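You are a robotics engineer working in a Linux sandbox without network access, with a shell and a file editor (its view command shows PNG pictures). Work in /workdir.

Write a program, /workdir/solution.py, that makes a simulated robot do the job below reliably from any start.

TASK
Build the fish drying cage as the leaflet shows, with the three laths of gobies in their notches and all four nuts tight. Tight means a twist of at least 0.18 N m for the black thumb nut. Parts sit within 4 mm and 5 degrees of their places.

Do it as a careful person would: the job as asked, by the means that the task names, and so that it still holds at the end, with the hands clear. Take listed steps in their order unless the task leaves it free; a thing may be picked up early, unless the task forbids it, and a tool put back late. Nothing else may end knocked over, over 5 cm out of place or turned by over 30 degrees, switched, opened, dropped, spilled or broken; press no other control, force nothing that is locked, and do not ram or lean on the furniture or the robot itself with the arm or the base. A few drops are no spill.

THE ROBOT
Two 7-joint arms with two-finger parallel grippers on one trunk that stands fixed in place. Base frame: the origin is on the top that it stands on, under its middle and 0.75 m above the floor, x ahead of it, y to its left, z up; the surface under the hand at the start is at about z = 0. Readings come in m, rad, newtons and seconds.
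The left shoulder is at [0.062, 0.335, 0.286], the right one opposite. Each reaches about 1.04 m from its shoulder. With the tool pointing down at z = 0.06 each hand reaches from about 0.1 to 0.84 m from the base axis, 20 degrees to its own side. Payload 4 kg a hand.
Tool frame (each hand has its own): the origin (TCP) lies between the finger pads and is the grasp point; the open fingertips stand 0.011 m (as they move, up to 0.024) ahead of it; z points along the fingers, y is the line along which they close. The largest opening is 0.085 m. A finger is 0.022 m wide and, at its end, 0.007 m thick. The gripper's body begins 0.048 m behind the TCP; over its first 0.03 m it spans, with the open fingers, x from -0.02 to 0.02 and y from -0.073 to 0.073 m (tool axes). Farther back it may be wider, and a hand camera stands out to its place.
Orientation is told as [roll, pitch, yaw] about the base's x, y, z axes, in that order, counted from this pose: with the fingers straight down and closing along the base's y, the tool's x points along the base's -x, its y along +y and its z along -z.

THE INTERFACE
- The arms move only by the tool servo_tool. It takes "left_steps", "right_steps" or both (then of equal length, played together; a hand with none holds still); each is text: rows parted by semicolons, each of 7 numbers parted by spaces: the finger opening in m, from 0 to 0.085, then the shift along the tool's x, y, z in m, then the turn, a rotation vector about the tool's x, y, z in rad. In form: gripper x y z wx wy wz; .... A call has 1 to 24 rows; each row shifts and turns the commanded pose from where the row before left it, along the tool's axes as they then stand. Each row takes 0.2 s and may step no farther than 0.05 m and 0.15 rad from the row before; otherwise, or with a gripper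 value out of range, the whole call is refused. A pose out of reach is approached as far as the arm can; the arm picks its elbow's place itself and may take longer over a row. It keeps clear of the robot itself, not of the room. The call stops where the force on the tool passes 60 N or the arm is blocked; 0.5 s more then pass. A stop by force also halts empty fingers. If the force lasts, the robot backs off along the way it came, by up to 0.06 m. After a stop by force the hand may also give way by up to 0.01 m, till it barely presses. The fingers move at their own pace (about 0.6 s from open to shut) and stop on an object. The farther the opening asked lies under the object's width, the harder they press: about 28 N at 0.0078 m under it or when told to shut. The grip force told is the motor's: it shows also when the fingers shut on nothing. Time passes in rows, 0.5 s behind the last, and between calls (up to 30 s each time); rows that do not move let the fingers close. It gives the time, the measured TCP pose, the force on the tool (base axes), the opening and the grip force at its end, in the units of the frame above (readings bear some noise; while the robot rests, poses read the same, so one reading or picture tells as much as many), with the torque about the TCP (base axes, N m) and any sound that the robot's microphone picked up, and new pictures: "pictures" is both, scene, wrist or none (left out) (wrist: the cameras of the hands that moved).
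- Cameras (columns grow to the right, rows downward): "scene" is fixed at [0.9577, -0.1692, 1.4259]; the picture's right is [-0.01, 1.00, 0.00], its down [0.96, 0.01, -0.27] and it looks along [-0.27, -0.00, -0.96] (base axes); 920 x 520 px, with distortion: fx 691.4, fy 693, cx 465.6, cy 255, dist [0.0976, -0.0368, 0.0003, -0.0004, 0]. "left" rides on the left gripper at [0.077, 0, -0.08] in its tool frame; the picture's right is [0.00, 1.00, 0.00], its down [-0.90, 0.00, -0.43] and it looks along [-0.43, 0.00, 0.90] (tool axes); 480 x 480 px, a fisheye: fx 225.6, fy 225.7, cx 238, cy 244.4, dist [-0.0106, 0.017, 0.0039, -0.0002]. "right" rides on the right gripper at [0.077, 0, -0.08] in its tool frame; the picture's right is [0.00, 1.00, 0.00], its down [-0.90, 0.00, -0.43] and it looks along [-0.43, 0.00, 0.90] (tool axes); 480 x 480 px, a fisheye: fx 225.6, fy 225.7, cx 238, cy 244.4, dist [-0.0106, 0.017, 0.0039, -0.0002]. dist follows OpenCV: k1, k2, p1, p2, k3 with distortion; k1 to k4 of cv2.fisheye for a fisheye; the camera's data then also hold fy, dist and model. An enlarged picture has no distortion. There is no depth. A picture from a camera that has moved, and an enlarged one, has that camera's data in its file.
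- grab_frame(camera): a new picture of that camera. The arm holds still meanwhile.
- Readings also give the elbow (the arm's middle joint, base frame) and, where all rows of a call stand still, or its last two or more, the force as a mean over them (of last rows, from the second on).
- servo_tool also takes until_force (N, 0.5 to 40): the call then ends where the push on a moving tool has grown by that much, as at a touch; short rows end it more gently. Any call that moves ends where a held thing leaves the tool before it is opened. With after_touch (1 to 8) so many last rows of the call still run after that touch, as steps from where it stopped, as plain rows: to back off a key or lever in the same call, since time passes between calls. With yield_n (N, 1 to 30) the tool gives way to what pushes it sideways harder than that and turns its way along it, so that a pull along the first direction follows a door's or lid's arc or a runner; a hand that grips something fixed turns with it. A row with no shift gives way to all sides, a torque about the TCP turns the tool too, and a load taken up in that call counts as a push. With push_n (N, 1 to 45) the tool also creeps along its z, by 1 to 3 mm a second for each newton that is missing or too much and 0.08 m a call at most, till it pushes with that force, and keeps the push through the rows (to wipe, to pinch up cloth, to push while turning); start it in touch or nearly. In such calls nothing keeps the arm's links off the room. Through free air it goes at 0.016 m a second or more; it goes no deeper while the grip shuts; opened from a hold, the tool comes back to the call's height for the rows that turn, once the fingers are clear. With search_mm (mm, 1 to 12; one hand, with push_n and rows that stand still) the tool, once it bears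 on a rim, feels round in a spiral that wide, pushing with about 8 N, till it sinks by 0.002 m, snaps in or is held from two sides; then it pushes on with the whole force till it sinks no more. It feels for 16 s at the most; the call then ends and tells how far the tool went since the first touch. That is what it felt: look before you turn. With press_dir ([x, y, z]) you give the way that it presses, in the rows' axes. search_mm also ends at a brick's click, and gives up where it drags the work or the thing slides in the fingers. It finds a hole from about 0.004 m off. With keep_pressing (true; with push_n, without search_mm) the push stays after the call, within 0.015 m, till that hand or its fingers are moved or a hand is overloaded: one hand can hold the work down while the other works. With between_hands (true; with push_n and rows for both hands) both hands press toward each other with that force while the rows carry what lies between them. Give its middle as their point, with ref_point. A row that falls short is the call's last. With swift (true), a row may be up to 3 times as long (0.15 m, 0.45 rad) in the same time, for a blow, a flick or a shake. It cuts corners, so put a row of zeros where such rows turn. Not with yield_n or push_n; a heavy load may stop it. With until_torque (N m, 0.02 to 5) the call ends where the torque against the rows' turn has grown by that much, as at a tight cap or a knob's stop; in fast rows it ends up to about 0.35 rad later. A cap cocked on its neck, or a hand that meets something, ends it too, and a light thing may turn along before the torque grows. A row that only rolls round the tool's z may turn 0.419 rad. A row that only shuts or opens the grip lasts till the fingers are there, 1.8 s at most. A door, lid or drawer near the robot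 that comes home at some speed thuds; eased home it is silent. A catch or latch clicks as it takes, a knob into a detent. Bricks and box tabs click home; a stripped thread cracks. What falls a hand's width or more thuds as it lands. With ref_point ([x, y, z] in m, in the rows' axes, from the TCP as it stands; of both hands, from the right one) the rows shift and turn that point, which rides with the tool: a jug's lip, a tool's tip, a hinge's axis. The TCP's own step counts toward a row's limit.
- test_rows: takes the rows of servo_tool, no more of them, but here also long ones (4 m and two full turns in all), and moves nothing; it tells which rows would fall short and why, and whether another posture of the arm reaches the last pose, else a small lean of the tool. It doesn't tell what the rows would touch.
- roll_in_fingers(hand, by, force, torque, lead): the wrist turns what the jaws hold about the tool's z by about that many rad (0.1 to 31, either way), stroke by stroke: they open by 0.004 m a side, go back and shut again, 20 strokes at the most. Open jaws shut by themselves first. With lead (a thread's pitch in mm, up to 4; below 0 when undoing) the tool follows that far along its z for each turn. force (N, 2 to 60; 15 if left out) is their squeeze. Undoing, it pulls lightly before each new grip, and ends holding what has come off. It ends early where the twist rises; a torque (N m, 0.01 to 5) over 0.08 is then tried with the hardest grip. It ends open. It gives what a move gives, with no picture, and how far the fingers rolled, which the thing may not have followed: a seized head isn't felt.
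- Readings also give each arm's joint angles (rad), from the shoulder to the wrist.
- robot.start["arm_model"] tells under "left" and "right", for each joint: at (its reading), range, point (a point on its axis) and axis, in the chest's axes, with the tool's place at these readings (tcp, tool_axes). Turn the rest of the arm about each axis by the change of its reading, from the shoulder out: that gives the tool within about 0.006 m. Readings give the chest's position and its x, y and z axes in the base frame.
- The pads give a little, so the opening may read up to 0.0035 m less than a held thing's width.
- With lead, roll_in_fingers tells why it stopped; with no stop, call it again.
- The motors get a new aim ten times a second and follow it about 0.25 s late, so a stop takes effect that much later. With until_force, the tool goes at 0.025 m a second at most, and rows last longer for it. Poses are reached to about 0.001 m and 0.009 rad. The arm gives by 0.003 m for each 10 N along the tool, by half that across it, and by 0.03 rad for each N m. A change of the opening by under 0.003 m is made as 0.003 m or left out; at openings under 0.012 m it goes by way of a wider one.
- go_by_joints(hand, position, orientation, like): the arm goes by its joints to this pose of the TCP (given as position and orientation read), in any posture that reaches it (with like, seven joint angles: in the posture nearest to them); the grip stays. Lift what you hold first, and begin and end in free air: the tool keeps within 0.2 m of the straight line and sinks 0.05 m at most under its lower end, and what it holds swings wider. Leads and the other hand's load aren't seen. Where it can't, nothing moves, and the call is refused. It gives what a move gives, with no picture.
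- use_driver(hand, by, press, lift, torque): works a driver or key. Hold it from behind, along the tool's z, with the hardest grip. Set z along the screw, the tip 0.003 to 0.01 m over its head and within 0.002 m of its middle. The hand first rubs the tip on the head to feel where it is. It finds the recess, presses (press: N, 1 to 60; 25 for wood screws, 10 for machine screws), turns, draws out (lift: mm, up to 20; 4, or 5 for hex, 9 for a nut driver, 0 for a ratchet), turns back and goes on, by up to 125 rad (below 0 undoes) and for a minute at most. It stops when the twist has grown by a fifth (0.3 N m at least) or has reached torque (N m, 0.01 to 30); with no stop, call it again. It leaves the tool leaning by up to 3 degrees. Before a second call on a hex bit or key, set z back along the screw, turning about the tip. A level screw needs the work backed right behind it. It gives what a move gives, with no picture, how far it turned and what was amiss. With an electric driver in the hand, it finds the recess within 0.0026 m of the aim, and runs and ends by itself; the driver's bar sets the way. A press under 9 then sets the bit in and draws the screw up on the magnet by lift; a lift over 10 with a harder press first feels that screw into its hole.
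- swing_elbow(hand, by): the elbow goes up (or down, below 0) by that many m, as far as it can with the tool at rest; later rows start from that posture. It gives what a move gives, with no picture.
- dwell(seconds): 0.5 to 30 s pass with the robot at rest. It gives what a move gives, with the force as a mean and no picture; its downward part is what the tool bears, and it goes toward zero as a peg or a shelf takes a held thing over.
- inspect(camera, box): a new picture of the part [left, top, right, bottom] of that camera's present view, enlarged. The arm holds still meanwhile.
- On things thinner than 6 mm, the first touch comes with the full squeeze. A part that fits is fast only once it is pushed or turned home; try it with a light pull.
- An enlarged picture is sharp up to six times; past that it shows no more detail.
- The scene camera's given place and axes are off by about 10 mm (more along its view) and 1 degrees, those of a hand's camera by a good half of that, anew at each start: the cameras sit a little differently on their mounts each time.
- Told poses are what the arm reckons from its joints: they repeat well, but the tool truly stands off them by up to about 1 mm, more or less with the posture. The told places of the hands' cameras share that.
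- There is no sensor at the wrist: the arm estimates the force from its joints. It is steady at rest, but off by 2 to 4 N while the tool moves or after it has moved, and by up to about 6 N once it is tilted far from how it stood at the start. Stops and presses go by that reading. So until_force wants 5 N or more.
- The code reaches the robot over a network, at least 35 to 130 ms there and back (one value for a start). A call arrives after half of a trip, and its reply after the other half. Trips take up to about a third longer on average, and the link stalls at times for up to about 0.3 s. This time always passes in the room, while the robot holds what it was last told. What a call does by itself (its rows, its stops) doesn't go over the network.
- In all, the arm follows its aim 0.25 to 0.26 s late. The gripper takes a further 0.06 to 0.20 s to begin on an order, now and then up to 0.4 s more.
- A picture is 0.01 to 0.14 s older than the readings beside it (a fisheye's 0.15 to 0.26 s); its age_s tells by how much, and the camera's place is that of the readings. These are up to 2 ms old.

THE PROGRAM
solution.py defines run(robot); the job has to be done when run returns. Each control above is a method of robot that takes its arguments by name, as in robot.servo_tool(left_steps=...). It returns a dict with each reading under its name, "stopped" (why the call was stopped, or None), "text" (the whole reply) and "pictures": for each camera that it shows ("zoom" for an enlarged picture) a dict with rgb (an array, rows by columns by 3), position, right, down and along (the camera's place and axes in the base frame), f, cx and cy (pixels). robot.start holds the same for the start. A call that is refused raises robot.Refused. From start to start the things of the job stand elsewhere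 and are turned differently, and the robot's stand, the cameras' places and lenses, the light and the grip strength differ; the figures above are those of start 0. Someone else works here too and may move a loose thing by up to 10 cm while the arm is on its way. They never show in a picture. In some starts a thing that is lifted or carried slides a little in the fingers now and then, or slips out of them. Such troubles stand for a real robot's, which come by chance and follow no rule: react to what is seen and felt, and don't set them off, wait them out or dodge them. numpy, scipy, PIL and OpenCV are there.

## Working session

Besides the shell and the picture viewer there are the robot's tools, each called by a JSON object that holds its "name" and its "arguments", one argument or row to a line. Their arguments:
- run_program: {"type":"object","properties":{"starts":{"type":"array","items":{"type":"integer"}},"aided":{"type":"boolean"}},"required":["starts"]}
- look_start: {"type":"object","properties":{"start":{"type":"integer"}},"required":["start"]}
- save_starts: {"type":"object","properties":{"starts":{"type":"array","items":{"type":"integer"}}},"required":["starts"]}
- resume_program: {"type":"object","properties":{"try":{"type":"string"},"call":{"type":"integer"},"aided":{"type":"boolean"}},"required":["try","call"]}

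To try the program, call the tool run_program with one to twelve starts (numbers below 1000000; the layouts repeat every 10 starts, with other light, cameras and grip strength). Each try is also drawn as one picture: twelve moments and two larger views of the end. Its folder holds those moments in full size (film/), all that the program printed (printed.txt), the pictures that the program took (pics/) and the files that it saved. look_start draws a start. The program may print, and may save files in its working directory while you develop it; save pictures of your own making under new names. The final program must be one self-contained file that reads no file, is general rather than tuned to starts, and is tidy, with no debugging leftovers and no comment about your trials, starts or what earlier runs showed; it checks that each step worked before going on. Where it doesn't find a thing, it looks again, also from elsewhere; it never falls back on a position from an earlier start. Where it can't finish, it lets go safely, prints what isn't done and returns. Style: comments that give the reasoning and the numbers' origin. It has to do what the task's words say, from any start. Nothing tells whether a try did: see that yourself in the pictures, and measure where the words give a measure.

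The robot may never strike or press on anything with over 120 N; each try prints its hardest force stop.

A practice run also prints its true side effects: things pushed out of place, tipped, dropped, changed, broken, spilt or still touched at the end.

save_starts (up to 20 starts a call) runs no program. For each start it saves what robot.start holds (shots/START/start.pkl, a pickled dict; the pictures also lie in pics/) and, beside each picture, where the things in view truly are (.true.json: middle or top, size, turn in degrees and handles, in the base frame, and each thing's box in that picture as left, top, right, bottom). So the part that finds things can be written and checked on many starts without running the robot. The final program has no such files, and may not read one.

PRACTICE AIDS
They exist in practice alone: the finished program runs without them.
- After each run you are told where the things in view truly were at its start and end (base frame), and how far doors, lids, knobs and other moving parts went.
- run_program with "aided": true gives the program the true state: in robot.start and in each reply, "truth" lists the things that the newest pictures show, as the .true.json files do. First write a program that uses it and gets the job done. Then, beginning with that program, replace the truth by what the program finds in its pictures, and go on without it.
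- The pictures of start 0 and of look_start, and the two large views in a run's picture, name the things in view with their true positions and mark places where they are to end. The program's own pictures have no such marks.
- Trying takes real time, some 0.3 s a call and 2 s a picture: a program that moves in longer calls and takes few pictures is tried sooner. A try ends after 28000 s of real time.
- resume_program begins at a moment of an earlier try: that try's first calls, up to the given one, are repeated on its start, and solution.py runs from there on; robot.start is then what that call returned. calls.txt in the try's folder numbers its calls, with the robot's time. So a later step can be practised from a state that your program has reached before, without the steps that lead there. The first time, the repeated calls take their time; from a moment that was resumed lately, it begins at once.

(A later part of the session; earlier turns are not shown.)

```bash
cd /workdir && cat src/45_stray.py src/50_arms.py
```

```text
# ---------------------------------------------------------------- finding a part that lies anyhow

class Chart:
    """The pictures from one place, projected on the table's plane, with the edges that border on one colour."""

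    SIZE = 660  # pixels, one a millimetre

    def __init__(self, views, centre, kind, hands):
        self.eye, self.corner = views[0].eye()[:3, 3].astype(np.float32), (centre[:2] - self.SIZE / 2 * MM).astype(np.float32)
        spots = self.spots(np.stack(np.meshgrid(*[np.arange(self.SIZE)] * 2), -1))
        picture, seen = np.zeros(spots.shape, np.float32), np.zeros(spots.shape[:2], bool)
        for view in sorted(views, key=lambda view: view.focal[0]):
            pixels = view.project(spots.reshape(-1, 3))
            inside = view.inside(pixels).reshape(seen.shape)
            picture[inside] = view.colours(pixels.reshape(*seen.shape, 2))[inside]
            seen |= inside
        coarse = spots[::6, ::6]
        fingers = views[0].hidden(coarse.reshape(-1, 3), hands).reshape(coarse.shape[:2])
        self.seen = cv2.erode(seen * np.kron(~fingers, np.ones((6, 6), np.uint8)), None, iterations=4)
        self.flat = cv2.GaussianBlur(np.log(picture + 20), None, 0.8)
        self.near = cv2.dilate(coloured(kind, cv2.blur(picture, (3, 3))).astype(np.uint8), None, iterations=4) * self.seen
        self.edges = (edge_field(self.flat, 0.04) * self.near).astype(np.complex64)

    def spots(self, pixels):
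        return np.concatenate([self.corner + pixels * MM, 0 * pixels[..., :1]], -1)

    def cells(self, points):
        """The rows and columns at which points appear."""
        ray = points - self.eye
        place = (self.eye[:2] - self.corner - ray[..., :2] * self.eye[2] / np.minimum(ray[..., 2:], -0.02)) / MM
        place = np.clip(place + 0.5, 0, self.SIZE - 1).astype(int)
        return place[..., 1], place[..., 0]

    def support(self, points, tangents):
        """How clearly an edge runs through each point in the given direction, from 0 to 1."""
        ray = points - self.eye
        way = tangents[..., :2] * ray[..., 2:] - ray[..., :2] * tangents[..., 2:]
        x, y, edge = way[..., 0], way[..., 1], self.edges[self.cells(points)]
        return np.maximum((edge.real * (y * y - x * x) - edge.imag * 2 * x * y) / (x * x + y * y + 1e-9), 0)

    def segments(self):
        """The rays to both ends of every straight edge of 20 mm or more, in brightness or in hue."""
        found = []
        for plane in (80 * self.flat.mean(2) - 220, 128 + 120 * (self.flat[..., 0] - self.flat[..., 2])):
            lines = cv2.createLineSegmentDetector().detect(np.clip(plane, 0, 255).astype(np.uint8))[0]
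            found += [] if lines is None else list(lines.reshape(-1, 2, 2))
        ends = self.spots(np.reshape(found, (-1, 2, 2)))
        keep = (np.linalg.norm(ends[:, 1] - ends[:, 0], axis=1) > 0.02) & (self.near[self.cells(ends.mean(1))] > 0)
        return ends[keep] - self.eye


class Scene:
    """Charts of one spot from several places, and the space that the known parts leave free."""

    CELL, CELLS = 2 * MM, np.array([330, 330, 150])

    def __init__(self, views, centre, kind, known):
        hands = [body for body in known if body.kind == "hand"]
        stations = itertools.groupby(views, key=lambda view: view.stance)
        self.charts = [Chart(list(group), centre, kind, hands) for _, group in stations]
        self.kind, self.corner = kind, np.r_[self.charts[0].corner, -4 * MM].astype(np.float32)
        self.space = np.pad(np.ones(self.CELLS - 2, bool), 1)
        for body in known:
            for low, high in body.shape.boxes if body not in hands else ():
                grid = np.stack(np.meshgrid(*(np.arange(a - 0.5 * MM, b + 1.2 * MM, 1.2 * MM) for a, b in zip(low, high))), -1)
                self.space[self.cells(apply(body.place(), grid))] = False

    def cells(self, points):
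        return tuple(np.moveaxis(np.clip((points - self.corner) / self.CELL, 0, self.CELLS - 1).astype(int), -1, 0))

    def support(self, points, tangents):
        return sum(chart.support(points, tangents) for chart in self.charts) / len(self.charts) * self.space[self.cells(points)]

    def lines(self, longest, count):
        """The clearest straight edges in space that belong to no known part, as pairs of ends."""
        found, rays = [], [chart.segments() for chart in self.charts]
        for (a, own), (b, other) in itertools.permutations(zip(self.charts, rays), 2):
            # An edge's ends are where its rays meet the plane through its image in another chart.
            normals = np.cross(other[:, 0], other[:, 1])
            depth = (normals @ (b.eye - a.eye))[None, :, None] / (np.einsum("iek,jk->ije", own, normals) + 1e-12)
            i, j = np.nonzero(((depth > 0.25) & (depth < 1.01)).all(2))
            ends = a.eye + depth[i, j, :, None] * own[i]
            between = np.cross(ends.mean(1) - b.eye, other[j].transpose(1, 0, 2))
            found.append(ends[(between[0] * between[1]).sum(1) < 0])
        ends = np.vstack(found).astype(np.float32)
        way = ends[:, 1:] - ends[:, :1]
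        length = np.linalg.norm(way[:, 0], axis=1)
        clear = self.support(ends[:, :1] + np.linspace(0.05, 0.95, 12, dtype=np.float32)[:, None] * way, way).mean(1)
        merit = (clear - 0.25) * np.sqrt(length) * (length > 0.02) * (length < longest + 0.01)
        lines = []
        while len(lines) < count and merit.max(initial=0) > 0:
            start, end = ends[merit.argmax()]
            lines.append((start, end))
            # Copies of it drop out and its neighbours count for less, so that every thing in view gets its turn.
            aside = np.linalg.norm(np.cross(ends - start, unit(end - start)), axis=2).max(1)
            abreast = np.linalg.norm(ends.mean(1) - (start + end) / 2, axis=1) < np.linalg.norm(end - start) / 2
            merit[abreast] *= np.select([aside < 3 * MM, aside < 25 * MM], [0, 0.8], 1)[abreast]
        return lines

    def dark_spots(self, count):
        """The places in space that are darker than their surroundings in most charts, over a nut's breadth."""
        heights, layers = np.arange(0.008, 0.2, 0.005), []
        spots = self.charts[0].spots(np.stack(np.meshgrid(*[np.arange(0, Chart.SIZE, 3)] * 2), -1))
        shades = [np.where(chart.seen, chart.flat.mean(2), np.median(chart.flat)) for chart in self.charts]
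        for height in heights:
            shade = np.median([s[chart.cells(spots + (0, 0, height))] for s, chart in zip(shades, self.charts)], axis=0)
            layers.append(cv2.GaussianBlur(shade, None, 6) - cv2.GaussianBlur(shade, None, 2.5))
        places = spots + heights[:, None, None, None] * (0, 0, 1)
        darkness = np.array(layers) * self.space[self.cells(places)]
        peaks = np.where(darkness == maximum_filter(darkness, (5, 7, 7)), darkness, 0)
        return places.reshape(-1, 3)[np.argsort(-peaks, axis=None)[:count]]

    def rate(self, poses, count):
        """The mean support for so many of a part's edge points, in each of these poses."""
        shape, scores = FALLEN[self.kind], []
        some = np.linspace(0, len(shape.points) - 1, count).astype(int)
        points, tangents, *faces = (v[some].astype(np.float32) for v in (shape.points, shape.tangent, shape.face_a, shape.face_b))
        for T in np.array_split(poses.astype(np.float32), len(poses) * count // 50000 + 1):
            axes, origin = T[:, :3, :3].transpose(0, 2, 1), T[:, None, :3, 3]
            places, ways = points @ axes + origin, tangents @ axes
            free, total, shown = self.space[self.cells(places)], 0, 0
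            for chart in self.charts:
                lens = ((chart.eye - origin) @ T[:, :3, :3])[:, 0]
                facing = np.maximum(*(lens @ face.T - (points * face).sum(1) for face in faces)) > 0
                total, shown = total + (chart.support(places, ways) * facing * free).sum(1), shown + facing.sum(1)
            scores.append(total / shown)
        return np.concatenate(scores)

    def best(self, poses, count, points):
        poses = poses[(poses[:, 2, :3] @ SHAPES[self.kind].corners.T + poses[:, 2, 3:]).min(1) > -0.015]
        return poses[np.argsort(-self.rate(poses, points))[:count]] if len(poses) else poses

    def candidates(self):
        """Likely poses of a part, best first."""
        shape, random = FALLEN[self.kind], np.random.default_rng(0)
        centred = shift(*shape.middle)
        if self.kind == "nut":
            turns = motions(0, Rotation.random(150, 0).as_rotvec()) @ inverse(centred)
            guesses = [shift(*spot) @ turns for spot in self.dark_spots(25)]
        else:
            guesses = [poses_on(shape, *line) for line in self.lines(np.ptp(shape.corners, axis=0).max(), 50)]
        poses = np.vstack([np.zeros((0, 4, 4))] + [self.best(self.best(group, 200, 24), 4, 96) for group in guesses])
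        if not len(poses):
            return poses
        for spread in (4, 3, 2, 2, 1.5, 1, 1, 0.7):  # mm; each pose climbs by trying small changes
            changes = random.normal(size=(2, 50, 3)) * spread * MM * (random.random((2, 50, 3)) < 0.5)
            changes[:, 0] = 0
            tries = poses[:, None] @ (centred @ motions(changes[0], changes[1] / turning_radii(shape)) @ inverse(centred))
            scores = self.rate(tries.reshape(-1, 4, 4), 96).reshape(len(poses), -1)
            keep = np.argsort(-scores.max(1))[:max(24, len(poses) * 2 // 3)]
            poses = tries[keep, scores.argmax(1)[keep]]
        note("   cands", scores.max(1)[keep][:8] * 100)  # DEBUG
        return poses


def turning_radii(shape):
    """How far a shape's edges lie from each of its axes."""
    return np.array([np.linalg.norm(np.cross(shape.points - shape.middle, axis), axis=1).max() for axis in np.eye(3)])


def frame_on(start, end):
    """A frame at one end of a line, with its z toward the other."""
    z = unit(end - start)
    x = unit(np.cross(z, np.eye(3)[np.abs(z).argmin()]))
    return frame(start, np.c_[x, np.cross(z, x), z])


def poses_on(shape, start, end):
    """All poses that lay a long edge of the shape along a line, flush at one end, rolled in steps of 3 mm."""
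    poses = [np.zeros((0, 4, 4))]
    for edge in np.flatnonzero(np.bincount(shape.edge_id) > max(60, np.linalg.norm(end - start) / MM - 12)):
        ends = shape.points[shape.edge_id == edge][[0, -1]]
        radius = np.linalg.norm(np.cross(shape.points - ends[0], unit(ends[1] - ends[0])), axis=1).max()
        rolls = motions(0, np.arange(0, 2 * PI, 3 * MM / radius)[:, None] * (0, 0, 1))
        poses += [frame_on(*line) @ rolls @ inverse(frame_on(*own)) for line in ((start, end), (end, start)) for own in (ends, ends[::-1])]
    return np.vstack(poses)


def look_alikes(kind):
    """The turns after which a part fills nearly the same space."""
    if kind == "post":
        return [about_middle(kind, 0, 0, k * PI / 2) for k in range(4)]
    if kind == "lath":
        return [shift(z=0.5 * MM) @ turn(x=k * PI / 2) @ shift(z=-0.5 * MM) for k in range(4)]
    middle = {"nut": 10.2, "roof": ROOF_THICKNESS / 2}.get(kind, PANEL_HEIGHT / 2) * MM
    return [np.eye(4), shift(z=2 * middle) @ turn(x=PI)][:1 if kind == "short panel" else 2]


def leanings(part):
    """The poses to which a push may have tipped a panel in its stand."""
    if "panel" not in part.kind:
        return []
    upright = shift(*part.pose[:3, 3]) @ turn(z=heading(part.pose))
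    # The slot is 30 mm deep, and the panel tips about its middle.
    return [upright @ shift(z=15 * MM) @ turn(x=lean) @ shift(z=-15 * MM) for lean in np.arange(-0.16, 0.17, 0.04)]


FOUND = 0.72  # seen from all round, a part agrees with 0.75 to 0.95 of its outline, and clutter with under 0.7


def best_fit(views, kind, poses, known):
    """Fits a part from each of these poses; returns the agreement and the pose of the one that explains most edges."""
    results, stances = [(-np.inf, 0.0, None)], {view.stance: view.stance.pose for view in views}
    for pose in poses:
        middle = Body("frame", pose @ shift(*SHAPES[kind].middle))
        body = Body(kind, shift(*-SHAPES[kind].middle), middle, FALLEN[kind])
        # From all round, the told poses disagree by about 1 mm on the table, so they give a little too.
        freedom = {middle: np.r_[3, 3, 3, 3 / turning_radii(body.shape)], **dict.fromkeys(stances, (0, 0, 0, 1, 1, 0))}
        fit(views, [body], freedom, known + [body], (1.5, 1.0, 0.7, 0.5, 0.3))
        if kind == "nut" and abs(middle.pose[2, 2]) > 0.99:  # it is too small to show that it lies flat
            middle.pose = shift(*middle.pose[:3, 3]) @ turn(x=PI * (middle.pose[2, 2] < 0))
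        sunk = apply(body.place(), body.shape.points)[:, 2].min() < -4 * MM
        # The boxes fill the bores, so a part on a rod seems to reach into the base.
        if not sunk and not any(overlap(body, other, -2.5 * MM) for other in known if other.kind not in ("hand", "base")):
            body.shape = SHAPES[kind]
            share, count = agreement(views, body, known + [body])
            # By chance alone, a third of the points meet an edge.
            results.append((count * (share - 0.35), share * min(count / 100, 1), body.place()))
        for stance, told in stances.items():
            stance.pose = told
    note("   fits", [(round(r[0]), round(r[1] * 100)) for r in results[1:]])  # DEBUG
    return max(results, key=lambda result: result[0])[1:]


def find_stray(views, centre, kind, known, guesses=()):
    """The agreement and pose of the likeliest part of a kind that is not yet known, however it lies."""
    distinct = []
    for pose in [*guesses, *Scene(views, centre, kind, known).candidates()]:
        corners = apply(pose, SHAPES[kind].corners)
        if len(distinct) < 8 and all(np.linalg.norm(corners[:, None] - other, axis=2).min(1).max() > 3 * MM for _, other in distinct):
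            distinct.append((pose, corners))
    share, pose = best_fit(views, kind, [pose for pose, _ in distinct], known)
    return best_fit(views, kind, [pose @ T for T in look_alikes(kind)], known) if share else (share, pose)


# ---------------------------------------------------------------- arms

# Elbow up, forearm and upper arm in one upright plane, the wrist's roll in the middle of its range. With the
# fingers down that is at a yaw of 180 degrees, with the camera on the far side.
POSTURE = np.array([0, 0.5, 0, 1.4, 0, 1.3, 0])
WIDE = 0.085
EMPTY_CLEARANCE = 0.25  # the TCP's height at which empty fingers pass over everything
LOOKOUT = 0.33  # the TCP's height for looking round, also with a part in the hand


class Trouble(Exception):
    """A step did not work out."""


class Hand(Body):
    """A gripper: its measured pose, the pose it was last sent to, its camera and its arm's kinematics."""

    def __init__(self, name, start):
        super().__init__("hand", np.eye(4), shape=gripper_shape(WIDE))
        self.name, self.side, self.grip = name, 1 if name == "left" else -1, WIDE
        self.load = None  # the Hold of what it carries
        model, chest = start["arm_model"][name], frame(start["chest position"], np.array(start["chest axes"]).T)
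        self.zero, self.limits = np.array(model["at"]), np.array(model["range"])
        self.pivots, self.axes = apply(chest, model["point"]), unit(np.array(model["axis"]) @ chest[:3, :3].T)
        self.tool_at_zero = chest @ frame(model["tcp"], np.array(model["tool_axes"]).T)
        self.shoulder = self.pivots[1]
        self.update(start)
        self.aim = self.pose
        # The camera's told place differs from the task sheet's only where that exceeds one reading's noise.
        off = untwist(inverse(self.pose @ MOUNT) @ camera_frame(start["pictures"][name]))
        self.told = MOUNT @ twist(off * (np.abs(off) > np.array([2, 2, 1, 8, 8, 8]) * MM))
        self.camera = Body("camera", self.told, self)

    def update(self, reply):
        def reading(key):
            return np.array(reply[f"{self.name}_{key}"], float)

        self.pose = frame(reading("position"), Rotation.from_euler("xyz", reading("orientation")).as_matrix()) @ DOWN
        self.force, self.moment, self.joints = reading("force"), reading("moment"), reading("joint angles")
        self.opening, self.squeeze = float(reading("opening")), float(reading("gripper_force"))
        self.shape = gripper_shape(self.opening)

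    def bearing(self, pose):
        """The direction from the shoulder to a pose, seen from above."""
        return np.arctan2(*(pose[:2, 3] - self.shoulder[:2])[::-1])

    def forward(self, joints):
        """The tool's pose at these joint angles, and a point on each joint's axis with its direction."""
        T, points, axes = np.eye(4), [], []
        for pivot, axis, angle in zip(self.pivots, self.axes, joints - self.zero):
            points.append(apply(T, pivot))
            axes.append(T[:3, :3] @ axis)
            T = T @ shift(*pivot) @ turn(*(axis * angle)) @ shift(*-pivot)
        return T @ self.tool_at_zero, np.array(points), np.array(axes)

    def posture_for(self, target, any_roll=False):
        """Joint angles near POSTURE that put the tool at a pose, or None if it is out of reach."""
        q = POSTURE.copy()
        bearing = self.bearing(target)
        q[0], q[6] = -self.side * bearing, -self.side * wrap(heading(target) - bearing)
        # The elbow keeps 0.3 rad from straight, where the arm could no longer correct outward.
        margin = np.array([0.1, 0.1, 0.1, 0.1, 0.1, 0.06, -PI if any_roll else 0.35])
        low, high = self.limits[:, 0] + margin + (0, 0, 0, 0.17, 0, 0, 0), self.limits[:, 1] - margin
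        for _ in range(40):
            T, points, axes = self.forward(q)
            miss = np.r_[target[:3, 3] - T[:3, 3], 0.3 * Rotation.from_matrix(target[:3, :3] @ T[:3, :3].T).as_rotvec()]
            if np.linalg.norm(miss) < 0.5 * MM:
                return q
            J = np.c_[np.cross(axes, T[:3, 3] - points), 0.3 * axes].T
            step = J.T @ np.linalg.solve(J @ J.T + 2e-4 * np.eye(6), miss)
            q = np.clip(q + step * min(1, 0.4 / np.abs(step).max()), low, high)
        return None

    def within_reach(self, target):
        """The pose, with the fingers leaning outward, and then drawn inward, as little as the arm needs to get there."""
        out = unit(target[:2, 3] - self.shoulder[:2])
        for lean, back in [(lean, 0) for lean in (0, 0.1, 0.2, 0.3, 0.45)] + [(0.3, back) for back in (0.04, 0.08, 0.12, 0.2)]:
            pose = shift(*-back * out) @ frame(target[:3, 3], turn(lean * out[1], -lean * out[0])[:3, :3] @ target[:3, :3])
            if self.posture_for(pose, any_roll=True) is not None:
                return pose
        return target

    def poses_along(self, targets, stride):
        """The pose after each row on straight lines through the targets, easing in and out of every leg."""
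        poses, here = [], self.aim
        for target in targets:
            yaws = [0, 0]
            if np.linalg.norm(untwist(inverse(here) @ target)[3:]) > 0.6:
                # A large turn is counted so that the wrist never rolls through the end of its range.
                wound = -self.side * self.joints[6] / 2 if np.allclose(here[:3, :3], self.aim[:3, :3], atol=0.3) else 0
                yaws = [self.bearing(T) + near + wrap(heading(T) - self.bearing(T) - near) for T, near in ((here, wound), (target, 0))]
            leans = [turn(z=-yaw) @ frame(axes=T[:3, :3]) for yaw, T in zip(yaws, (here, target))]
            lean = untwist(inverse(leans[0]) @ leans[1])[3:]
            way = target[:3, 3] - here[:3, 3]
            rows = max(np.linalg.norm(way) / stride, (abs(yaws[1] - yaws[0]) + np.linalg.norm(lean)) / 0.145, 1e-3)
            speed = np.ones(int(np.ceil(rows))) if rows <= 2 else np.r_[0.5, np.ones(int(np.ceil(rows)) - 1), 0.5]
            for s in np.cumsum(speed) / speed.sum():
                poses.append(shift(*(here[:3, 3] + s * way)) @ turn(z=yaws[0] + s * (yaws[1] - yaws[0])) @ leans[0] @ turn(*(s * lean)))
            here = target
        return poses

    def steps(self, poses):
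        """servo_tool's text for these poses; the last of them becomes the aim."""
        rows = []
        for pose in poses:
            rows.append(" ".join(f"{v:.6f}" for v in (self.grip, *untwist(inverse(self.aim) @ pose))))
            self.aim = pose
        return "; ".join(rows)


class Rig:
    """The robot's calls, with the hands' state kept up to date."""

    def __init__(self, robot):
        self.robot = robot
        self.hands = [Hand(name, robot.start) for name in ("left", "right")]
        self.lenses = {hand: robot.start["pictures"][hand.name] for hand in self.hands}
        self.standing = {}

    def count(self):  # DEBUG
        return "#%d" % self.robot.__dict__.get("i", len(self.robot.log) - 1)  # DEBUG

    def other(self, hand):
        return self.hands[hand is self.hands[0]]

    def call(self, control, **arguments):
        try:
            reply = getattr(self.robot, control)(**arguments)
        except self.robot.Refused as refusal:
            raise Trouble(f"{control} was refused: {refusal}") from refusal
        for hand in self.hands:
            if f"{hand.name}_position" in reply:
                hand.update(reply)
                self.standing.pop(hand, None)
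        return reply

    def check(self, stopped):
        """Any stop but the touch that was asked for is trouble, and so is a hand that has lost its load."""
        for hand in self.hands:
            if hand.load and not hand.load.grasp.fits(hand.opening):
                part, hand.grip, hand.load = hand.load.part, hand.load.grasp.opening, None
                part.lose()
                raise Trouble(f"the {part.kind} slipped out of the {hand.name} hand")
        if stopped and "as much as was asked" not in stopped:
            raise Trouble(stopped)

    def play(self, paths, **options):
        """Runs the hands through their poses together. Returns whether they met the touch that was asked for."""
        count = max(map(len, paths.values()))
        for first in range(0, count, 24):
            steps = {f"{hand.name}_steps": hand.steps((poses + poses[-1:] * count)[first:min(first + 24, count)])
                     for hand, poses in paths.items()}
            reply = self.call("servo_tool", **steps, **options)
            stopped = reply["stopped"] or "out of reach" in reply["text"] and "a pose is out of reach"
            for hand in paths if stopped else ():
                hand.aim = hand.pose
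            self.check(stopped)
            if stopped:
                return True
        return False

    def move(self, hand, *targets, stride=0.045, rest=0, **options):
        """Straight lines through the targets; rest adds rows in which the arm comes to a standstill."""
        poses = hand.poses_along(targets, stride)
        return self.play({hand: poses + poses[-1:] * rest}, **options)

    def travel(self, hand, target, height=EMPTY_CLEARANCE, rest=2):
        """Up to a safe height, across, and down."""
        up, over = (hand.within_reach(raised(T, max(height - T[2, 3], 0))) for T in (hand.aim, target))
        if abs(hand.joints[2]) > 0.9:  # left to itself the elbow sinks sideways, toward the things on the table
            self.move(hand, up)
            self.check(self.call("swing_elbow", hand=hand.name, by=0.3)["stopped"])
            note("   elbow", hand.joints * 100)  # DEBUG
        self.move(hand, up, over, target, rest=rest)

    def park(self, hand):
        pose = looking_down(0.42, hand.side * 0.58, LOOKOUT + 0.07 * bool(hand.load), PI)
        if np.linalg.norm(hand.aim[:3, 3] - pose[:3, 3]) > 0.01:
            self.travel(hand, pose, pose[2, 3] if hand.load else EMPTY_CLEARANCE, rest=0)

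    def take_posture(self, hand, pose):
        """Goes by the joints, for turns that the wrist cannot follow in a straight line. Only for high up."""
        R, like = pose @ DOWN, hand.posture_for(pose)
        like = POSTURE if like is None else like
        yaw = np.arctan2(R[1, 0], R[0, 0])
        R = turn(z=-yaw) @ R
        orientation = [float(a) for a in (np.arctan2(-R[1, 2], R[1, 1]), np.arctan2(-R[2, 0], R[0, 0]), yaw)]
        try:
            reply = self.call("go_by_joints", hand=hand.name, position=pose[:3, 3].tolist(), orientation=orientation, like=like.tolist())
        except Trouble:  # it found no way; rows can trace the curve that turning all joints evenly would give
            self.move(hand, *[hand.forward(joints)[0] for joints in np.linspace(hand.joints, like, 12)[1:-1]], pose, rest=2)
            return
        hand.aim = hand.pose if reply["stopped"] else pose
        self.check(reply["stopped"])

    def feel(self, hand):
        """Feels round for a hole under the part in a hand; the pictures have to tell what came of it."""
        self.call("servo_tool", **{f"{hand.name}_steps": hand.steps([hand.aim] * 2)}, push_n=8, search_mm=4)
        hand.aim = hand.pose
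        self.check(None)

    def set_grip(self, hand, opening):
        hand.grip = opening
        self.play({hand: [hand.aim]})
        self.play({hand: [hand.aim]})

    def view(self, hand, picture):
        # Joint readings come in steps of 0.1 degree; the camera's told place gives the tool's pose more finely.
        for each in self.hands:
            self.standing.setdefault(each, Body("hand", each.pose, shape=each.shape))
        hand.pose = self.standing[hand].pose = camera_frame(picture) @ inverse(hand.told)
        return View(picture, hand.camera, dict(self.standing))

    def look(self, hand):
        return self.view(hand, self.call("grab_frame", camera=hand.name)["pictures"][hand.name])

    def zoom(self, hand, points, margin=6 * MM):
        """An enlarged picture of these points with a margin round them; None if they are out of sight."""
        whole = View(self.lenses[hand], hand.camera, {})
        points = np.atleast_2d(points)
        pixels = whole.project(points)
        pixels = pixels[whole.inside(pixels, 0)]
        if not len(pixels):
            return None
        low, high = pixels.min(0), pixels.max(0)
        distance = np.linalg.norm(points - whole.eye()[:3, 3], axis=1).min()
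        half = np.clip((high - low).max() / 2 + whole.focal[0] * margin / distance, 35, 100)
        size = whole.rgb.shape[0]
        middle = np.clip((low + high) / 2, half, size - half)
        box = [int(v) for v in np.r_[middle - half, middle + half]]
        return self.view(hand, self.call("inspect", camera=hand.name, box=box)["pictures"]["zoom"])
```

```bash
cd /workdir && cat src/60_bench.py
```

```text
# ---------------------------------------------------------------- what stands where

KIT = {"base": 1, "roof": 1, "long panel": 2, "lath": 3, "short panel": 2, "post": 4, "nut": 4}  # largest first
WORK_AREA = ((0.25, -0.72), (0.82, 0.72))  # all that the two hands can reach with the fingers down
SAFE_AREA = ((0.34, -0.6), (0.67, 0.6))  # clear of the leaflet, and 50 mm from the table's far edge
MAT = 8 * MM  # the kit's mat above the table; the base's measured height corrects it
# Where a hand looks from (x, y to its own side, quarter turns). Turning the camera between pictures lets
# its tilt on the mount be told from the parts' places. The second round is for what the first one misses.
ROUNDS = (((0.56, 0.46, 0), (0.44, 0.40, 1), (0.47, 0.22, -1), (0.56, 0.13, 0)),
          ((0.62, 0.52, 1), (0.38, 0.55, 0), (0.60, 0.30, -1), (0.42, 0.13, 0)))


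def within(area, point):
    return ((area[0] <= point[:2]) & (point[:2] <= area[1])).all()


class Bench:
    """The kit's parts as they were last seen."""

    def __init__(self, rig):
        self.rig, self.kit, self.holders, self.base, self.mat = rig, [], [], None, MAT

    @property
    def parts(self):
        return [part for part in self.kit if not part.lost]

    def bodies(self):
        return self.rig.hands + self.parts

    def of_kind(self, kind):
        return [part for part in self.parts if part.kind == kind]

    def resting(self, kind):
        return shift(z=self.mat + {"base": BOARD, "lath": RACK_HEIGHT}.get(kind, 0) * MM)

    def clearance(self, part):
        """The height for an upright part's origin at which it passes over everything, the roof's handle included."""
        return self.base.pose[2, 3] + (ROD_TIP + 25) * MM - part.shape.corners[:, 2].min()

    def obstacles(self, part):
        """What a hand has to keep clear of when it takes a part: the other parts, their holders and the ground."""
        room = Shape()
        lowest = apply(part.place(), part.shape.boxes.reshape(-1, 3))[:, 2].min()
        room.box((-500, -1500, -100), (1500, 1500, np.clip(lowest, self.mat - MAT, self.mat) / MM))
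        # The leaflet leans on its easel between the robot and the mat's left half, 260 mm high at the back.
        for front, height in ((220, 280), (320, 140)):
            room.box((-500, self.base.pose[1, 3] / MM - 20, 0), (front, 1500, height))
        return [Body("room", np.eye(4), shape=room.finish())] + [other for other in self.parts + self.holders if other is not part]

    def room(self, spot, part):
        """Roughly how far a spot on the table is from everything but this part."""
        others = [other for other in self.parts + self.holders if other is not part]
        return min(np.linalg.norm(spot - other.place()[:2, 3]) - other.shape.reach for other in others)

    def free_spot(self, hand, part):
        """The tool's pose that stands the part in its hand on the emptiest spot nearby."""
        spots = np.array(list(itertools.product(np.arange(0.42, 0.63, 0.05), hand.side * np.arange(0, 0.51, 0.05))))
        here = apply(part.place(), part.shape.corners)
        return shift(*max(spots, key=lambda spot: self.room(spot, part)) - here[:, :2].mean(0), -here[:, 2].min()) @ hand.pose

    def survey(self):
        """Calibrates the hand cameras and finds the whole kit."""
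        rig, views = self.rig, []
        rig.play({hand: hand.poses_along([raised(hand.aim, 0.36 - hand.aim[2, 3])], 0.045) for hand in rig.hands})
        for hand in rig.hands:
            rig.take_posture(hand, looking_down(0.52, hand.side * 0.33, 0.36, PI))
        for stations in ROUNDS:
            for pair in zip(stations, stations[::-1]):  # the hands go the same way, so they stay far apart
                poses = [looking_down(x, hand.side * y, LOOKOUT, PI + hand.side * k * PI / 2) for hand, (x, y, k) in zip(rig.hands, pair)]
                rig.play({hand: hand.poses_along([pose], 0.045) + [pose] * 2 for hand, pose in zip(rig.hands, poses)})
                views += [rig.look(hand) for hand in rig.hands]
            if stations is ROUNDS[0]:
                views += [view for hand in rig.hands for view in self.see_fingers(hand, views)]
            whole = [view for view in views if view.fisheye is not None]
            for kind, count in KIT.items():
                missing = count - len(self.of_kind(kind))
                if missing:
                    self.kit += find(whole, kind, self.resting(kind), WORK_AREA, missing, self.bodies())
                if kind in ("roof", "nut"):  # after the two boards, and after all parts
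                    self.calibrate(views)
            if len(self.kit) == sum(KIT.values()):
                break
        if not self.base:
            raise Trouble("the base is not to be seen")
        self.add_holders()
        for kind, count in KIT.items():
            for _ in range(count - len(self.of_kind(kind))):
                self.kit.append(Part(kind, self.base.pose))
                self.kit[-1].lose()

    def add_holders(self):
        """The pegs, stands and rack are where the parts first stood; the rack is under the middle lath."""
        laths = self.of_kind("lath")
        laths = sorted(laths, key=lambda lath: sum(np.linalg.norm(lath.pose[:3, 3] - other.pose[:3, 3]) for other in laths))
        for part in laths[:1] + self.of_kind("post") + self.of_kind("short panel") + self.of_kind("long panel"):
            self.holders.append(Body("holder", shift(*part.pose[:3, 3]) @ turn(z=heading(part.pose)), shape=holder_shape(part.kind)))

    def see_fingers(self, hand, views):
        """Finds a camera's place on its hand from the open fingers; the task sheet gives it to about 6 mm."""
        own = [view for view in views if view.camera is hand.camera]
        sweep(own, [hand], hand.camera, (18, 18, 22, 0, 0, 0), [], step=1.3)
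        fit(own, [hand], {hand.camera: (6, 6, 6, 12, 12, 12)}, [], (1.5, 1, 0.7, 0.5))
        pads = [[(x, way * (WIDE / 2 + 3 * MM), z) for x in (-0.011, 0.011) for z in (-0.026, 0.011)] for way in (1, -1)]
        close = [self.rig.zoom(hand, apply(hand.pose, pad)) for pad in pads]
        fit(own + close, [hand], {hand.camera: (6, 6, 6, 12, 12, 12)}, [], (0.7, 0.5, 0.3))
        return close

    def calibrate(self, views):
        """Fits the cameras' mounts and all parts together; the arms' own reckoning may be off a little, too."""
        freedom = {part: play_of(part, 3, 30, 3 if part.kind in ("base", "lath") else 1, 2) for part in self.parts}
        freedom.update({hand.camera: (1, 1, 1, 10, 10, 10) for hand in self.rig.hands})
        freedom.update({view.stance: (0.3, 0.3, 0.3, 1, 1, 1) for view in views})
        fit(views, self.bodies(), freedom, self.bodies(), (1.5, 1, 0.7, 0.5, 0.3))
        for self.base in self.of_kind("base"):
            self.mat = self.base.pose[2, 3] - BOARD * MM

    def look_round(self, centre, margin):
        """Whole and enlarged pictures of a spot from five sides, taken by the nearer hand unless a load is in its view."""
        rig, views = self.rig, []
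        hand = min(rig.hands, key=lambda hand: np.linalg.norm(centre[:2] - hand.shoulder[:2]) + 0.3 * bool(hand.load))
        rig.park(rig.other(hand))
        height = LOOKOUT + 0.07 if hand.load else EMPTY_CLEARANCE + 0.02
        hand.grip = hand.grip if hand.load else WIDE
        # The hand circles where the arm is neither folded nor stretched, with the camera on the outside.
        out = centre[:2] - hand.shoulder[:2]
        middle = hand.shoulder[:2] + unit(out) * np.clip(np.linalg.norm(out), 0.42, 0.58)
        # No two sides of a pentagon are parallel, so every line is seen with parallax by some pair.
        for yaw in hand.bearing(shift(*centre)) + PI + 2 * PI * np.arange(-2, 3) / 5:
            rig.travel(hand, hand.within_reach(looking_down(*middle, height, yaw) @ shift(0.04)), height)
            views += [rig.look(hand), rig.zoom(hand, centre, margin)]
        return self.steadied([view for view in views if view])

    def steadied(self, views):
        """With the wrist wound far, the told pose is off by up to 1 mm and 7 mrad; the known parts correct that."""
        fit(views, self.parts, {view.stance: (1, 1, 1, 4, 4, 4) for view in views}, self.bodies(), (1.5, 1, 0.7, 0.5))
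        return views

    def locate_cage(self, views, cage, slide, lift=0.0):
        """Fits the base with all that stands on it, known to within slide (mm); returns how well it then agrees."""
        sweep(views, cage, self.base, (slide, slide, 0, 0, 0, 5 * slide), self.bodies(), step=max(0.7, slide / 6))
        fit(views, cage, {self.base: (1, 1, lift, 0, 0, 3)}, self.bodies(), (0.7, 0.5, 0.3))
        shares, counts = np.array([agreement(views, body, self.bodies()) for body in cage]).T
        note("   base %.2f" % (shares @ counts / max(counts.sum(), 1)), self.base.pose[:3, 3] * 1e3, round(heading(self.base.pose) * 1e3))  # DEBUG
        return shares @ counts / max(counts.sum(), 1)

    def find_cage(self, cage):
        """Looks round the cage, which may have been bumped or moved, and returns the pictures."""
        before = self.base.pose
        views = self.look_round(before[:3, 3], 0.16)
        if self.locate_cage(views, cage, 8) > 0.55:
            return views
        whole, area = [view for view in views if view.fisheye is not None], (before[:2, 3] - 0.15, before[:2, 3] + 0.15)
        for kind, height in (("base", 0), ("roof", POST_HEIGHT * MM)):
            for pose in proposals(whole, kind, shift(z=before[2, 3] + height), area, 3, self.rig.hands):
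                # The board looks the same after half a turn; it will have been turned by less.
                spin = wrap(2 * (heading(pose) - heading(before))) / 2
                self.base.pose = shift(*pose[:2, 3], before[2, 3]) @ turn(z=heading(before) + spin)
                if self.locate_cage(views, cage, 8) > 0.55:
                    return views
        self.base.pose = before
        raise Trouble("the base is not to be seen")

    def review(self, views, centre):
        """What falls may push other loose parts aside or knock them over."""
        for part in self.parts:
            if part.parent is None and part is not self.base and np.linalg.norm(apply(part.pose, part.shape.middle) - centre) < 0.25:
                share, count = agreement(views, part, self.bodies())
                if count > 60 and share < FOUND:
                    _, pose = best_fit(views, part.kind, [part.pose] + leanings(part), [body for body in self.bodies() if body is not part])
                    part.pose = part.pose if pose is None else pose
                    note("   review", part.kind, "%.2f -> %.2f" % (share, agreement(views, part, self.bodies())[0]))  # DEBUG
                    if agreement(views, part, self.bodies())[0] < 0.5:
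                        part.lose()

    def settle(self, part):
        """Heights are seen to about 3 mm only; a part that comes so near the table, the mat or a board rests on it."""
        levels = self.mat + np.array([-MAT / MM, 0, ROOF_THICKNESS, BOARD, BOARD + POST_HEIGHT + ROOF_THICKNESS]) * MM
        gap = min(apply(part.pose, part.shape.points)[:, 2].min() - levels, key=abs)
        if abs(gap) < 3 * MM and part.kind != "lath":  # a lath rests on its fish
            part.pose = raised(part.pose, -gap)

    def identify(self, views, centre):
        """Takes a close look at what these pictures show of the lost parts; returns whether that found one."""
        lost = {part.kind: part for part in self.kit if part.lost}
        guesses = [(*find_stray(views, centre, kind, self.bodies(), [part.pose]), part) for kind, part in lost.items()]
        for share, pose, part in sorted(guesses, key=lambda guess: -guess[0]):
            note(self.rig.count(), "guess", part.kind, "%.2f" % share, pose is not None and pose[:3, 3] * 1e3)  # DEBUG
            if share > SURE:
                middle = apply(pose, part.shape.middle)
                close = self.look_round(middle, part.shape.reach + 0.01)
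                share, pose = find_stray(close, middle, part.kind, self.bodies(), [pose])
                note(self.rig.count(), "close", part.kind, "%.2f" % share, pose is not None and (apply(pose, part.shape.middle) * 1e3, round(np.degrees(np.arccos(np.clip(pose[2, 2], -1, 1))))))  # DEBUG
                if share > FOUND:
                    part.pose, part.lost = pose @ FLIPS[part.kind] if part.kind in FLIPS and pose[2, 2] < 0 else pose, False
                    self.settle(part)
                    SHOW(self, close[1::2], [part], "found")  # DEBUG
                    return True
        return False

    def search(self, everywhere):
        """Looks for the lost parts round the places where they were last, and then, if asked, all over the table."""
        places = [apply(part.pose, part.shape.middle)[:2] for part in self.kit if part.lost]
        if places and everywhere:
            grid = np.array(list(itertools.product((0.42, 0.62), np.arange(-0.6, 0.61, 0.24))))
            places += list(grid[np.argsort(np.linalg.norm(grid - places[0], axis=1))])
        for place in places:
            if any(part.lost for part in self.kit):
                centre = np.r_[place, 0.04]
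                views = self.look_round(centre, 0.18)
                self.review(views, centre)
                while self.identify(views, centre):
                    pass
```

```bash
cd /workdir && cat src/70_plan.py
```

```text
# ---------------------------------------------------------------- where parts go, and how they are held

# Where a part is tried, in turn, if it does not go in (mm). The fits catch from about 1 mm off, so the
# aim is tried twice and then on two rings round it.
SEARCH = [(0, 0)] * 2 + [(r * np.cos(a), r * np.sin(a)) for r, count in ((1.2, 5), (2.3, 9))
                         for a in 4 * PI * np.arange(count) / count]


class Seat:
    """A part's place in the cage, in the base's frame. entry is how far above it the fit begins (m)."""

    def __init__(self, kind, x, y, z, yaw, entry):
        self.kind, self.entry = kind, entry * MM
        self.nominal = shift(x * MM, y * MM, z * MM) @ turn(z=yaw)
        self.plan, self.offsets = None, itertools.cycle(SEARCH)  # how it was filled, and where it is tried next

    def variants(self):
        """The turns that look the same once the part is in."""
        count = {"post": 1, "nut": 8}.get(self.kind, 2)
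        return [turn(z=2 * PI * k / count) for k in range(count)]


def leaflet():
    """The leaflet's steps 2 to 7 (step 1 is the base itself), each with its seats."""
    (a, b), top = CORNERS[0], POST_HEIGHT + ROOF_THICKNESS
    # A post's grooves face its two neighbours; a lath's lower bar meets the panels first.
    return [[Seat("post", x, y, 0, PI + k * PI / 2, ROD_TIP) for k, (x, y) in enumerate(CORNERS)],
            [Seat("short panel", x, 0, 0, PI / 2, POST_HEIGHT) for x in (a, -a)],
            [Seat("long panel", 0, y, 0, 0, POST_HEIGHT) for y in (b, -b)],
            [Seat("lath", x, 0, PANEL_HEIGHT - NOTCH_DEPTH, PI / 2, NOTCH_DEPTH + 7) for x in NOTCHES],
            [Seat("roof", 0, 0, POST_HEIGHT, 0, ROD_TIP - POST_HEIGHT)],
            [Seat("nut", x, y, top, 0, ROD_TIP - top) for x, y in CORNERS]]


class Grasp:
    """A tool pose in a part's frame, from the fingertips' pose and the width between them (mm)."""

    def __init__(self, tips, width, cost=0.0, by_touch=False):
        self.pose, self.cost, self.by_touch = tips @ shift(z=-fingertip(width * MM)), cost, by_touch
        self.width, self.opening = width * MM, (width + 18) * MM

    def fits(self, opening):
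        """The pads give by up to 3.5 mm (task sheet)."""
        return self.width - 4 * MM < opening < self.width + 1.5 * MM


# How wide each part is in the fingers and at what height of it the fingertips end (mm). The grip is as deep as
# the 37 mm pads and the part allow: between the heads of a lath's middle fish, just clear of the roof's board.
TOP_HOLDS = {"post": (24, POST_HEIGHT - 32), "short panel": (6, PANEL_HEIGHT - 32), "long panel": (6, PANEL_HEIGHT - 34),
             "lath": (8, -15), "roof": (15.6, ROOF_THICKNESS + 3), "nut": (28, 3.5)}


@functools.cache
def top_grasps(kind):
    """The grasps from above with which a part can be put in. Leaning about the closing axis adds reach."""
    width, height = TOP_HOLDS[kind]
    count = {"post": 4, "nut": 8}.get(kind, 2)
    # A leaning pad's lower corner dips by half its width times the lean.
    return [Grasp(shift(z=(height + 11 * abs(lean)) * MM) @ turn(z=2 * PI * k / count) @ DOWN @ turn(y=lean), width, 10 * abs(lean))
            for lean in ((0,) if kind in ("nut", "post") else (0, 0.2, -0.2, 0.35, -0.35)) for k in range(count)]


def pinches(kind):
    """Where else a part can be held: a spot, the way the fingers close, its width, and how far the tips pass it (mm)."""
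    x, y, z = np.eye(3)
    if kind == "post":
        return [((0, 0, h), axis, 24, past) for h in (20, 45, 67, 90, 115) for axis in (x, y) for past in (9, 3)]
    if kind == "nut":
        rims = itertools.product(PI * np.arange(4) / 4, ((10, 5), (10, 2), (7, 2)))
        return [((0, 0, h), (np.cos(a), np.sin(a), 0), 28, past) for a, (h, past) in rims] + [((0, 0, 8), z, 16, 7)]
    if kind == "roof":
        return [((0, 0, 21), y, 15.6, 9)] + [((a, b, 4), z, 8, 14) for a, b in ((108, 0), (-108, 0), (0, 73), (0, -73))]
    if kind == "lath":
        return ([((a, 0, 1), y, 8, 6) for a in (-55, -28, 0, 28, 55)] + [((a, 0, 0.5), z, 15, past) for a in (-62, 62) for past in (7, 3)]
                + [((a, 0, -27), x, 12, 4) for a in FISH])
    a, top = SHAPES[kind].corners[:, 0].max() / MM - 8, PANEL_HEIGHT - 8 - NOTCH_DEPTH * (kind == "long panel")
    bars = [((way * a, 0, h), x) for way in (1, -1) for h in (40, 66, 93)] + [((b, 0, 8), z) for b in (-28, 0, 28)]
    bars += [((b, 0, top), z) for b in (-28, 0, 28) if kind == "short panel"]
    spots = [spot for spot, _ in bars] + [(b, 0, h) for b in (-a, a) for h in (8, PANEL_HEIGHT - 8)]
    spots += [(b, 0, PANEL_HEIGHT - 8) for b in (-28, 28) if kind == "long panel"]
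    # A panel that lies flat can only be taken across a bar, with one fingertip on the gauze.
    return [(spot, y, 6, 11) for spot in spots] + [(spot, across, 16, -0.7) for spot, across in bars]


@functools.cache
def all_grasps(kind):
    """The grasps from above, and those from all sides in which the gripper's body stays clear of the part."""
    part, grasps = Body(kind, np.eye(4)), list(top_grasps(kind))
    for spot, closing, width, past in pinches(kind):
        hand = gripper_shape((width + 1) * MM, with_camera=True)
        lever = np.linalg.norm(np.array(spot) * MM - part.shape.middle)
        for y in (np.array(closing, float), -np.array(closing, float)):
            first = np.array([0, 0, 1.0]) if abs(y[2]) < 0.5 else np.array([1.0, 0, 0])
            for angle in PI * np.arange(16) / 8:
                z = turn(*(angle * y))[:3, :3] @ first
                # A long lever, a shallow bite and a pad that stands on its corner all make for a weaker hold.
                cost = 0.3 + 8 * lever + 0.5 * (past < 5) + 0.3 * abs(np.sin(2 * angle))
                grasp = Grasp(frame((spot + past * z) * MM, np.c_[np.cross(y, z), y, z]), width, cost, past < 0)
                if not overlap(Body("hand", grasp.pose, shape=hand), part, -0.4 * MM):
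                    grasps.append(grasp)
    return grasps


class Plan:
    """Which hand puts which part into which seat, and how."""

    def __init__(self, hand, part, grasp, seat, variant):
        self.hand, self.part, self.grasp, self.seat, self.variant = hand, part, grasp, seat, variant
        # Once it is in: whether it was seen to sit, is tight (a nut), and has passed its last check, after how many tries.
        self.seen, self.tight, self.final, self.tries = False, False, False, 0


class Hold(Body):
    """A part in a hand. Its own pose is how far the part lies off the grasp that was meant."""

    def __init__(self, hand, part, grasp):
        # The pads centre and square the part; along them it stays as it stood.
        x, _, z, _, pivot, _ = untwist(inverse(hand.pose) @ part.place() @ grasp.pose)
        super().__init__("hold", shift(x, 0, z) @ turn(y=pivot), hand)
        self.part, self.grasp, self.home = part, grasp, None  # home: the tool's pose when it was picked up
        part.parent, part.pose = self, inverse(grasp.pose)

    def tool_for(self, pose):
        """The tool's pose that puts the part at a pose."""
        return pose @ inverse(self.pose @ self.part.pose)


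def strain(hand, tool):
    """A cost for long reach, for a wound-up wrist and for leaning far."""
    reach = np.linalg.norm(tool[:2, 3] - hand.shoulder[:2])
    return 20 * max(reach - 0.55, 0) + 0.2 * wrap(heading(tool) - hand.bearing(tool)) ** 2 + 4 * max(0.9 + tool[2, 2], 0)


def clear(opening, tools, obstacles):
    """Whether the gripper keeps 1 mm from the obstacles in all of these poses."""
    bulk = gripper_shape(opening, with_camera=True)
    return not any(overlap(Body("hand", tool, shape=bulk), other, 1 * MM) for tool in tools for other in obstacles)


def approach(tool):
    """Poses on the way to a grasp: straight down, and the last 50 mm along the fingers."""
    return [tool, tool @ shift(z=-0.025)] + [raised(tool @ shift(z=-0.05), h) for h in (0, 0.04, 0.08, 0.12)]


MEETING = np.array([0.5, 0, 0.45])  # where the hands pass a part on: midway between them, over all else
APART = 0.14  # how far to its own side each hand waits before and after
HAND_OVER = 3  # its cost: it is a risk of its own, as large as that of a very long reach


def meeting(giver, held, taker, wanted):
    """A pose of the part in mid-air at which two hands can hold it with these grasps, or None."""
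    left, right = (held.pose, wanted.pose)[::giver.side]
    if wanted.by_touch or left[:3, 2] @ right[:3, 2] > 0.4:  # the forearms have to lie well apart
        return None
    for first, second in ((held, wanted), (wanted, held)):
        closed = Body("hand", second.pose, shape=gripper_shape(second.width, with_camera=True))
        if not clear(first.opening, [first.pose, first.pose @ shift(z=-0.03)], [closed]):
            return None
    # The hands mirror each other, pointing as far down as their grasps allow, or else more forward.
    across, together = unit(right[:3, 2] - left[:3, 2]), left[:3, 2] + right[:3, 2]
    opposed = np.linalg.norm(together) < 0.1
    up = -unit(np.cross(across, np.cross(left[:3, 0] if opposed else together, across)))
    for pitch in PI * np.arange(8) / 4 if opposed else (0, 0.5, 1.0):
        axes = turn(y=-pitch)[:3, :3] @ np.array([np.cross(across, up), across, up])
        pose = frame(MEETING - axes @ (left[:3, 3] + right[:3, 3]) / 2, axes)
        if all(hand.posture_for(shift(y=hand.side * aside) @ pose @ grasp.pose) is not None
               for aside in (0, APART) for hand, grasp in ((giver, held), (taker, wanted))):
            return pose
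    return None


class Planner:
    """Chooses hands and grasps. A leg is a hand with its grasp; a part may need several legs to its seat."""

    def __init__(self, bench):
        self.bench, self.hands = bench, bench.rig.hands
        self.failed = []  # tool poses at which taking a part went wrong

    def pick_cost(self, hand, part, grasp):
        tool = part.place() @ grasp.pose
        again = sum(np.abs(tool - other).max() < 0.1 and np.linalg.norm((tool - other)[:3, 3]) < 0.01 for other in self.failed)
        return grasp.cost + strain(hand, tool) + 0.2 * np.linalg.norm(hand.aim[:2, 3] - tool[:2, 3]) + 2 * again

    def can_pick(self, hand, part, grasp):
        tool, (ground, *things) = part.place() @ grasp.pose, self.bench.obstacles(part)
        return (tool[2, 2] < -0.45 and clear(grasp.opening, approach(tool), [ground] + things) and clear(grasp.width, [tool], things)
                and all(hand.posture_for(T) is not None for T in (tool, raised(tool, 0.04))))

    def way_out(self, part):
        """A hand, and the poses between which its shut fingertips can drag a part into the open; or None."""
        points, obstacles = apply(part.place(), part.shape.points), self.bench.obstacles(part)
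        top, tools = points[points[:, 2] > points[:, 2].max() - 2 * MM].mean(0), []
        rose = [np.array([np.cos(a), np.sin(a), 0]) for a in PI * np.arange(16) / 8]
        for lean, yaw in itertools.product([0 * top] + [size * way for size in (0.35, 0.7) for way in rose[::2]], PI * np.arange(8) / 4):
            axes = turn(*lean) @ turn(z=yaw) @ DOWN
            # It is the lowest corner of the tips that comes down on the part.
            tools.append(shift(*top) @ axes @ shift(*np.sign(axes[2, :2].round(3)) * (8 * MM, 5 * MM), -fingertip(0)))
        starts = sorted(((hand, tool) for tool in tools if clear(0, approach(tool), obstacles) for hand in self.hands),
                        key=lambda start: strain(*start))
        moves = [length * way for length in (0.04, 0.08) for way in rose if within(SAFE_AREA, top + length * way)]
        for move in sorted(moves, key=lambda move: -self.bench.room((top + move)[:2], part)):
            steps = [shift(*share * move) for share in np.linspace(0.2, 1, 5)]
            if not any(overlap(Body(part.kind, T @ part.place()), other, -2 * MM) for T in steps for other in obstacles):
                for hand, tool in starts:
                    end = steps[-1] @ tool
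                    if clear(0, [T @ tool for T in steps], obstacles) and all(hand.posture_for(T) is not None for T in (tool, end)):
                        return hand, tool, end
        return None

    def seated(self, plan):
        return self.bench.base.pose @ plan.seat.nominal @ plan.variant

    def put_cost(self, plan):
        return strain(plan.hand, self.seated(plan) @ plan.grasp.pose)

    def can_put(self, plan):
        tool = self.seated(plan) @ plan.grasp.pose
        high = raised(tool, self.bench.clearance(plan.part) - self.seated(plan)[2, 3])
        others = [other for other in self.bench.parts if other is not plan.part]
        return clear(plan.grasp.opening, [tool], others) and all(plan.hand.posture_for(T) is not None for T in (high, tool))

    def endings(self, part, seats):
        return [Plan(hand, part, grasp, seat, variant) for hand in self.hands for grasp in top_grasps(part.kind)
                for seat in seats for variant in seat.variants()]

    def direct(self, parts, seats):
        """The most comfortable way to bring one of the parts straight to one of the seats, or None."""
        options, least = [], np.full((len(parts), len(seats)), np.inf)
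        for i, part in enumerate(parts):
            for plan in self.endings(part, seats):
                pair, cost = (i, seats.index(plan.seat)), self.pick_cost(plan.hand, part, plan.grasp) + self.put_cost(plan)
                options.append((pair, cost, plan))
                least[pair] = min(least[pair], cost)
        # Parts and seats are paired as a whole, lest the last part be left with a seat that no hand can bring it to.
        pairs = set(zip(*linear_sum_assignment(least)))
        can_pick = functools.cache(self.can_pick)
        for _, _, plan in sorted(options, key=lambda option: (option[0] not in pairs, option[1])):
            if can_pick(plan.hand, plan.part, plan.grasp) and self.can_put(plan):
                return plan
        return None

    def route(self, part, seats, first_legs):
        """The cheapest chain of hand-overs from one of the first legs (cost, hand, grasp): its cost, legs and plan."""
        tops, endings, queue, done, order = top_grasps(part.kind), {}, [], set(), itertools.count()
        for plan in sorted(self.endings(part, seats), key=self.put_cost):
            endings.setdefault((plan.hand, plan.grasp), []).append(plan)

        def offer(cost, legs, plan=None):
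            """A leg without a grasp from above needs at least one more hand-over."""
            heapq.heappush(queue, (cost + HAND_OVER * (legs[-1][1] not in tops), next(order), cost, legs, plan))

        for cost, hand, grasp in first_legs:
            offer(cost, [(hand, grasp)])
        # A best-first search; reach and clearance take time, so they are tested only when a leg's turn comes.
        while queue:
            _, _, cost, legs, plan = heapq.heappop(queue)
            if plan:
                return cost, legs, plan
            leg = hand, grasp = legs[-1]
            if leg in done or not (meeting(*legs[-2], *leg) is not None if legs[1:] else hand.load or self.can_pick(hand, part, grasp)):
                continue
            done.add(leg)
            for plan in itertools.islice(filter(self.can_put, endings.get(leg, [])[:8]), 1):
                offer(cost + self.put_cost(plan), legs, plan)
            if len(legs) < 4:
                for wanted in all_grasps(part.kind) if len(done) < 100 else tops:
                    offer(cost + HAND_OVER + wanted.cost, legs + [(self.bench.rig.other(hand), wanted)])
        return np.inf, [], None

    def route_from_rest(self, part, seats):
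        """The best legs and plan for a part that lies anyhow. One whose two ends are alike may go in either way up."""
        routes = []
        for pose in [part.pose] + ([part.pose @ FLIPS[part.kind]] if part.kind in FLIPS and not standing(part) else []):
            part.pose = pose
            first_legs = [(self.pick_cost(hand, part, grasp), hand, grasp) for hand in self.hands for grasp in all_grasps(part.kind)]
            routes.append((*self.route(part, seats, first_legs), pose))
        _, legs, plan, part.pose = min(routes, key=lambda route: route[0])
        return legs, plan

    def choose(self, parts, seats):
        """The legs and the plan for the next part: one in a hand first, then a stray one, which may lie in the way."""
        for hand in self.hands:
            if hand.load:
                return self.route(hand.load.part, seats, [(0, hand, hand.load.grasp)])[1:]
        for part in sorted(parts, key=lambda part: not part.strayed):
            plan = None if part.strayed else self.direct(parts, seats)
            legs, plan = ([(plan.hand, plan.grasp)], plan) if plan else self.route_from_rest(part, seats)
            if plan:
                return legs, plan
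        return [], None
```

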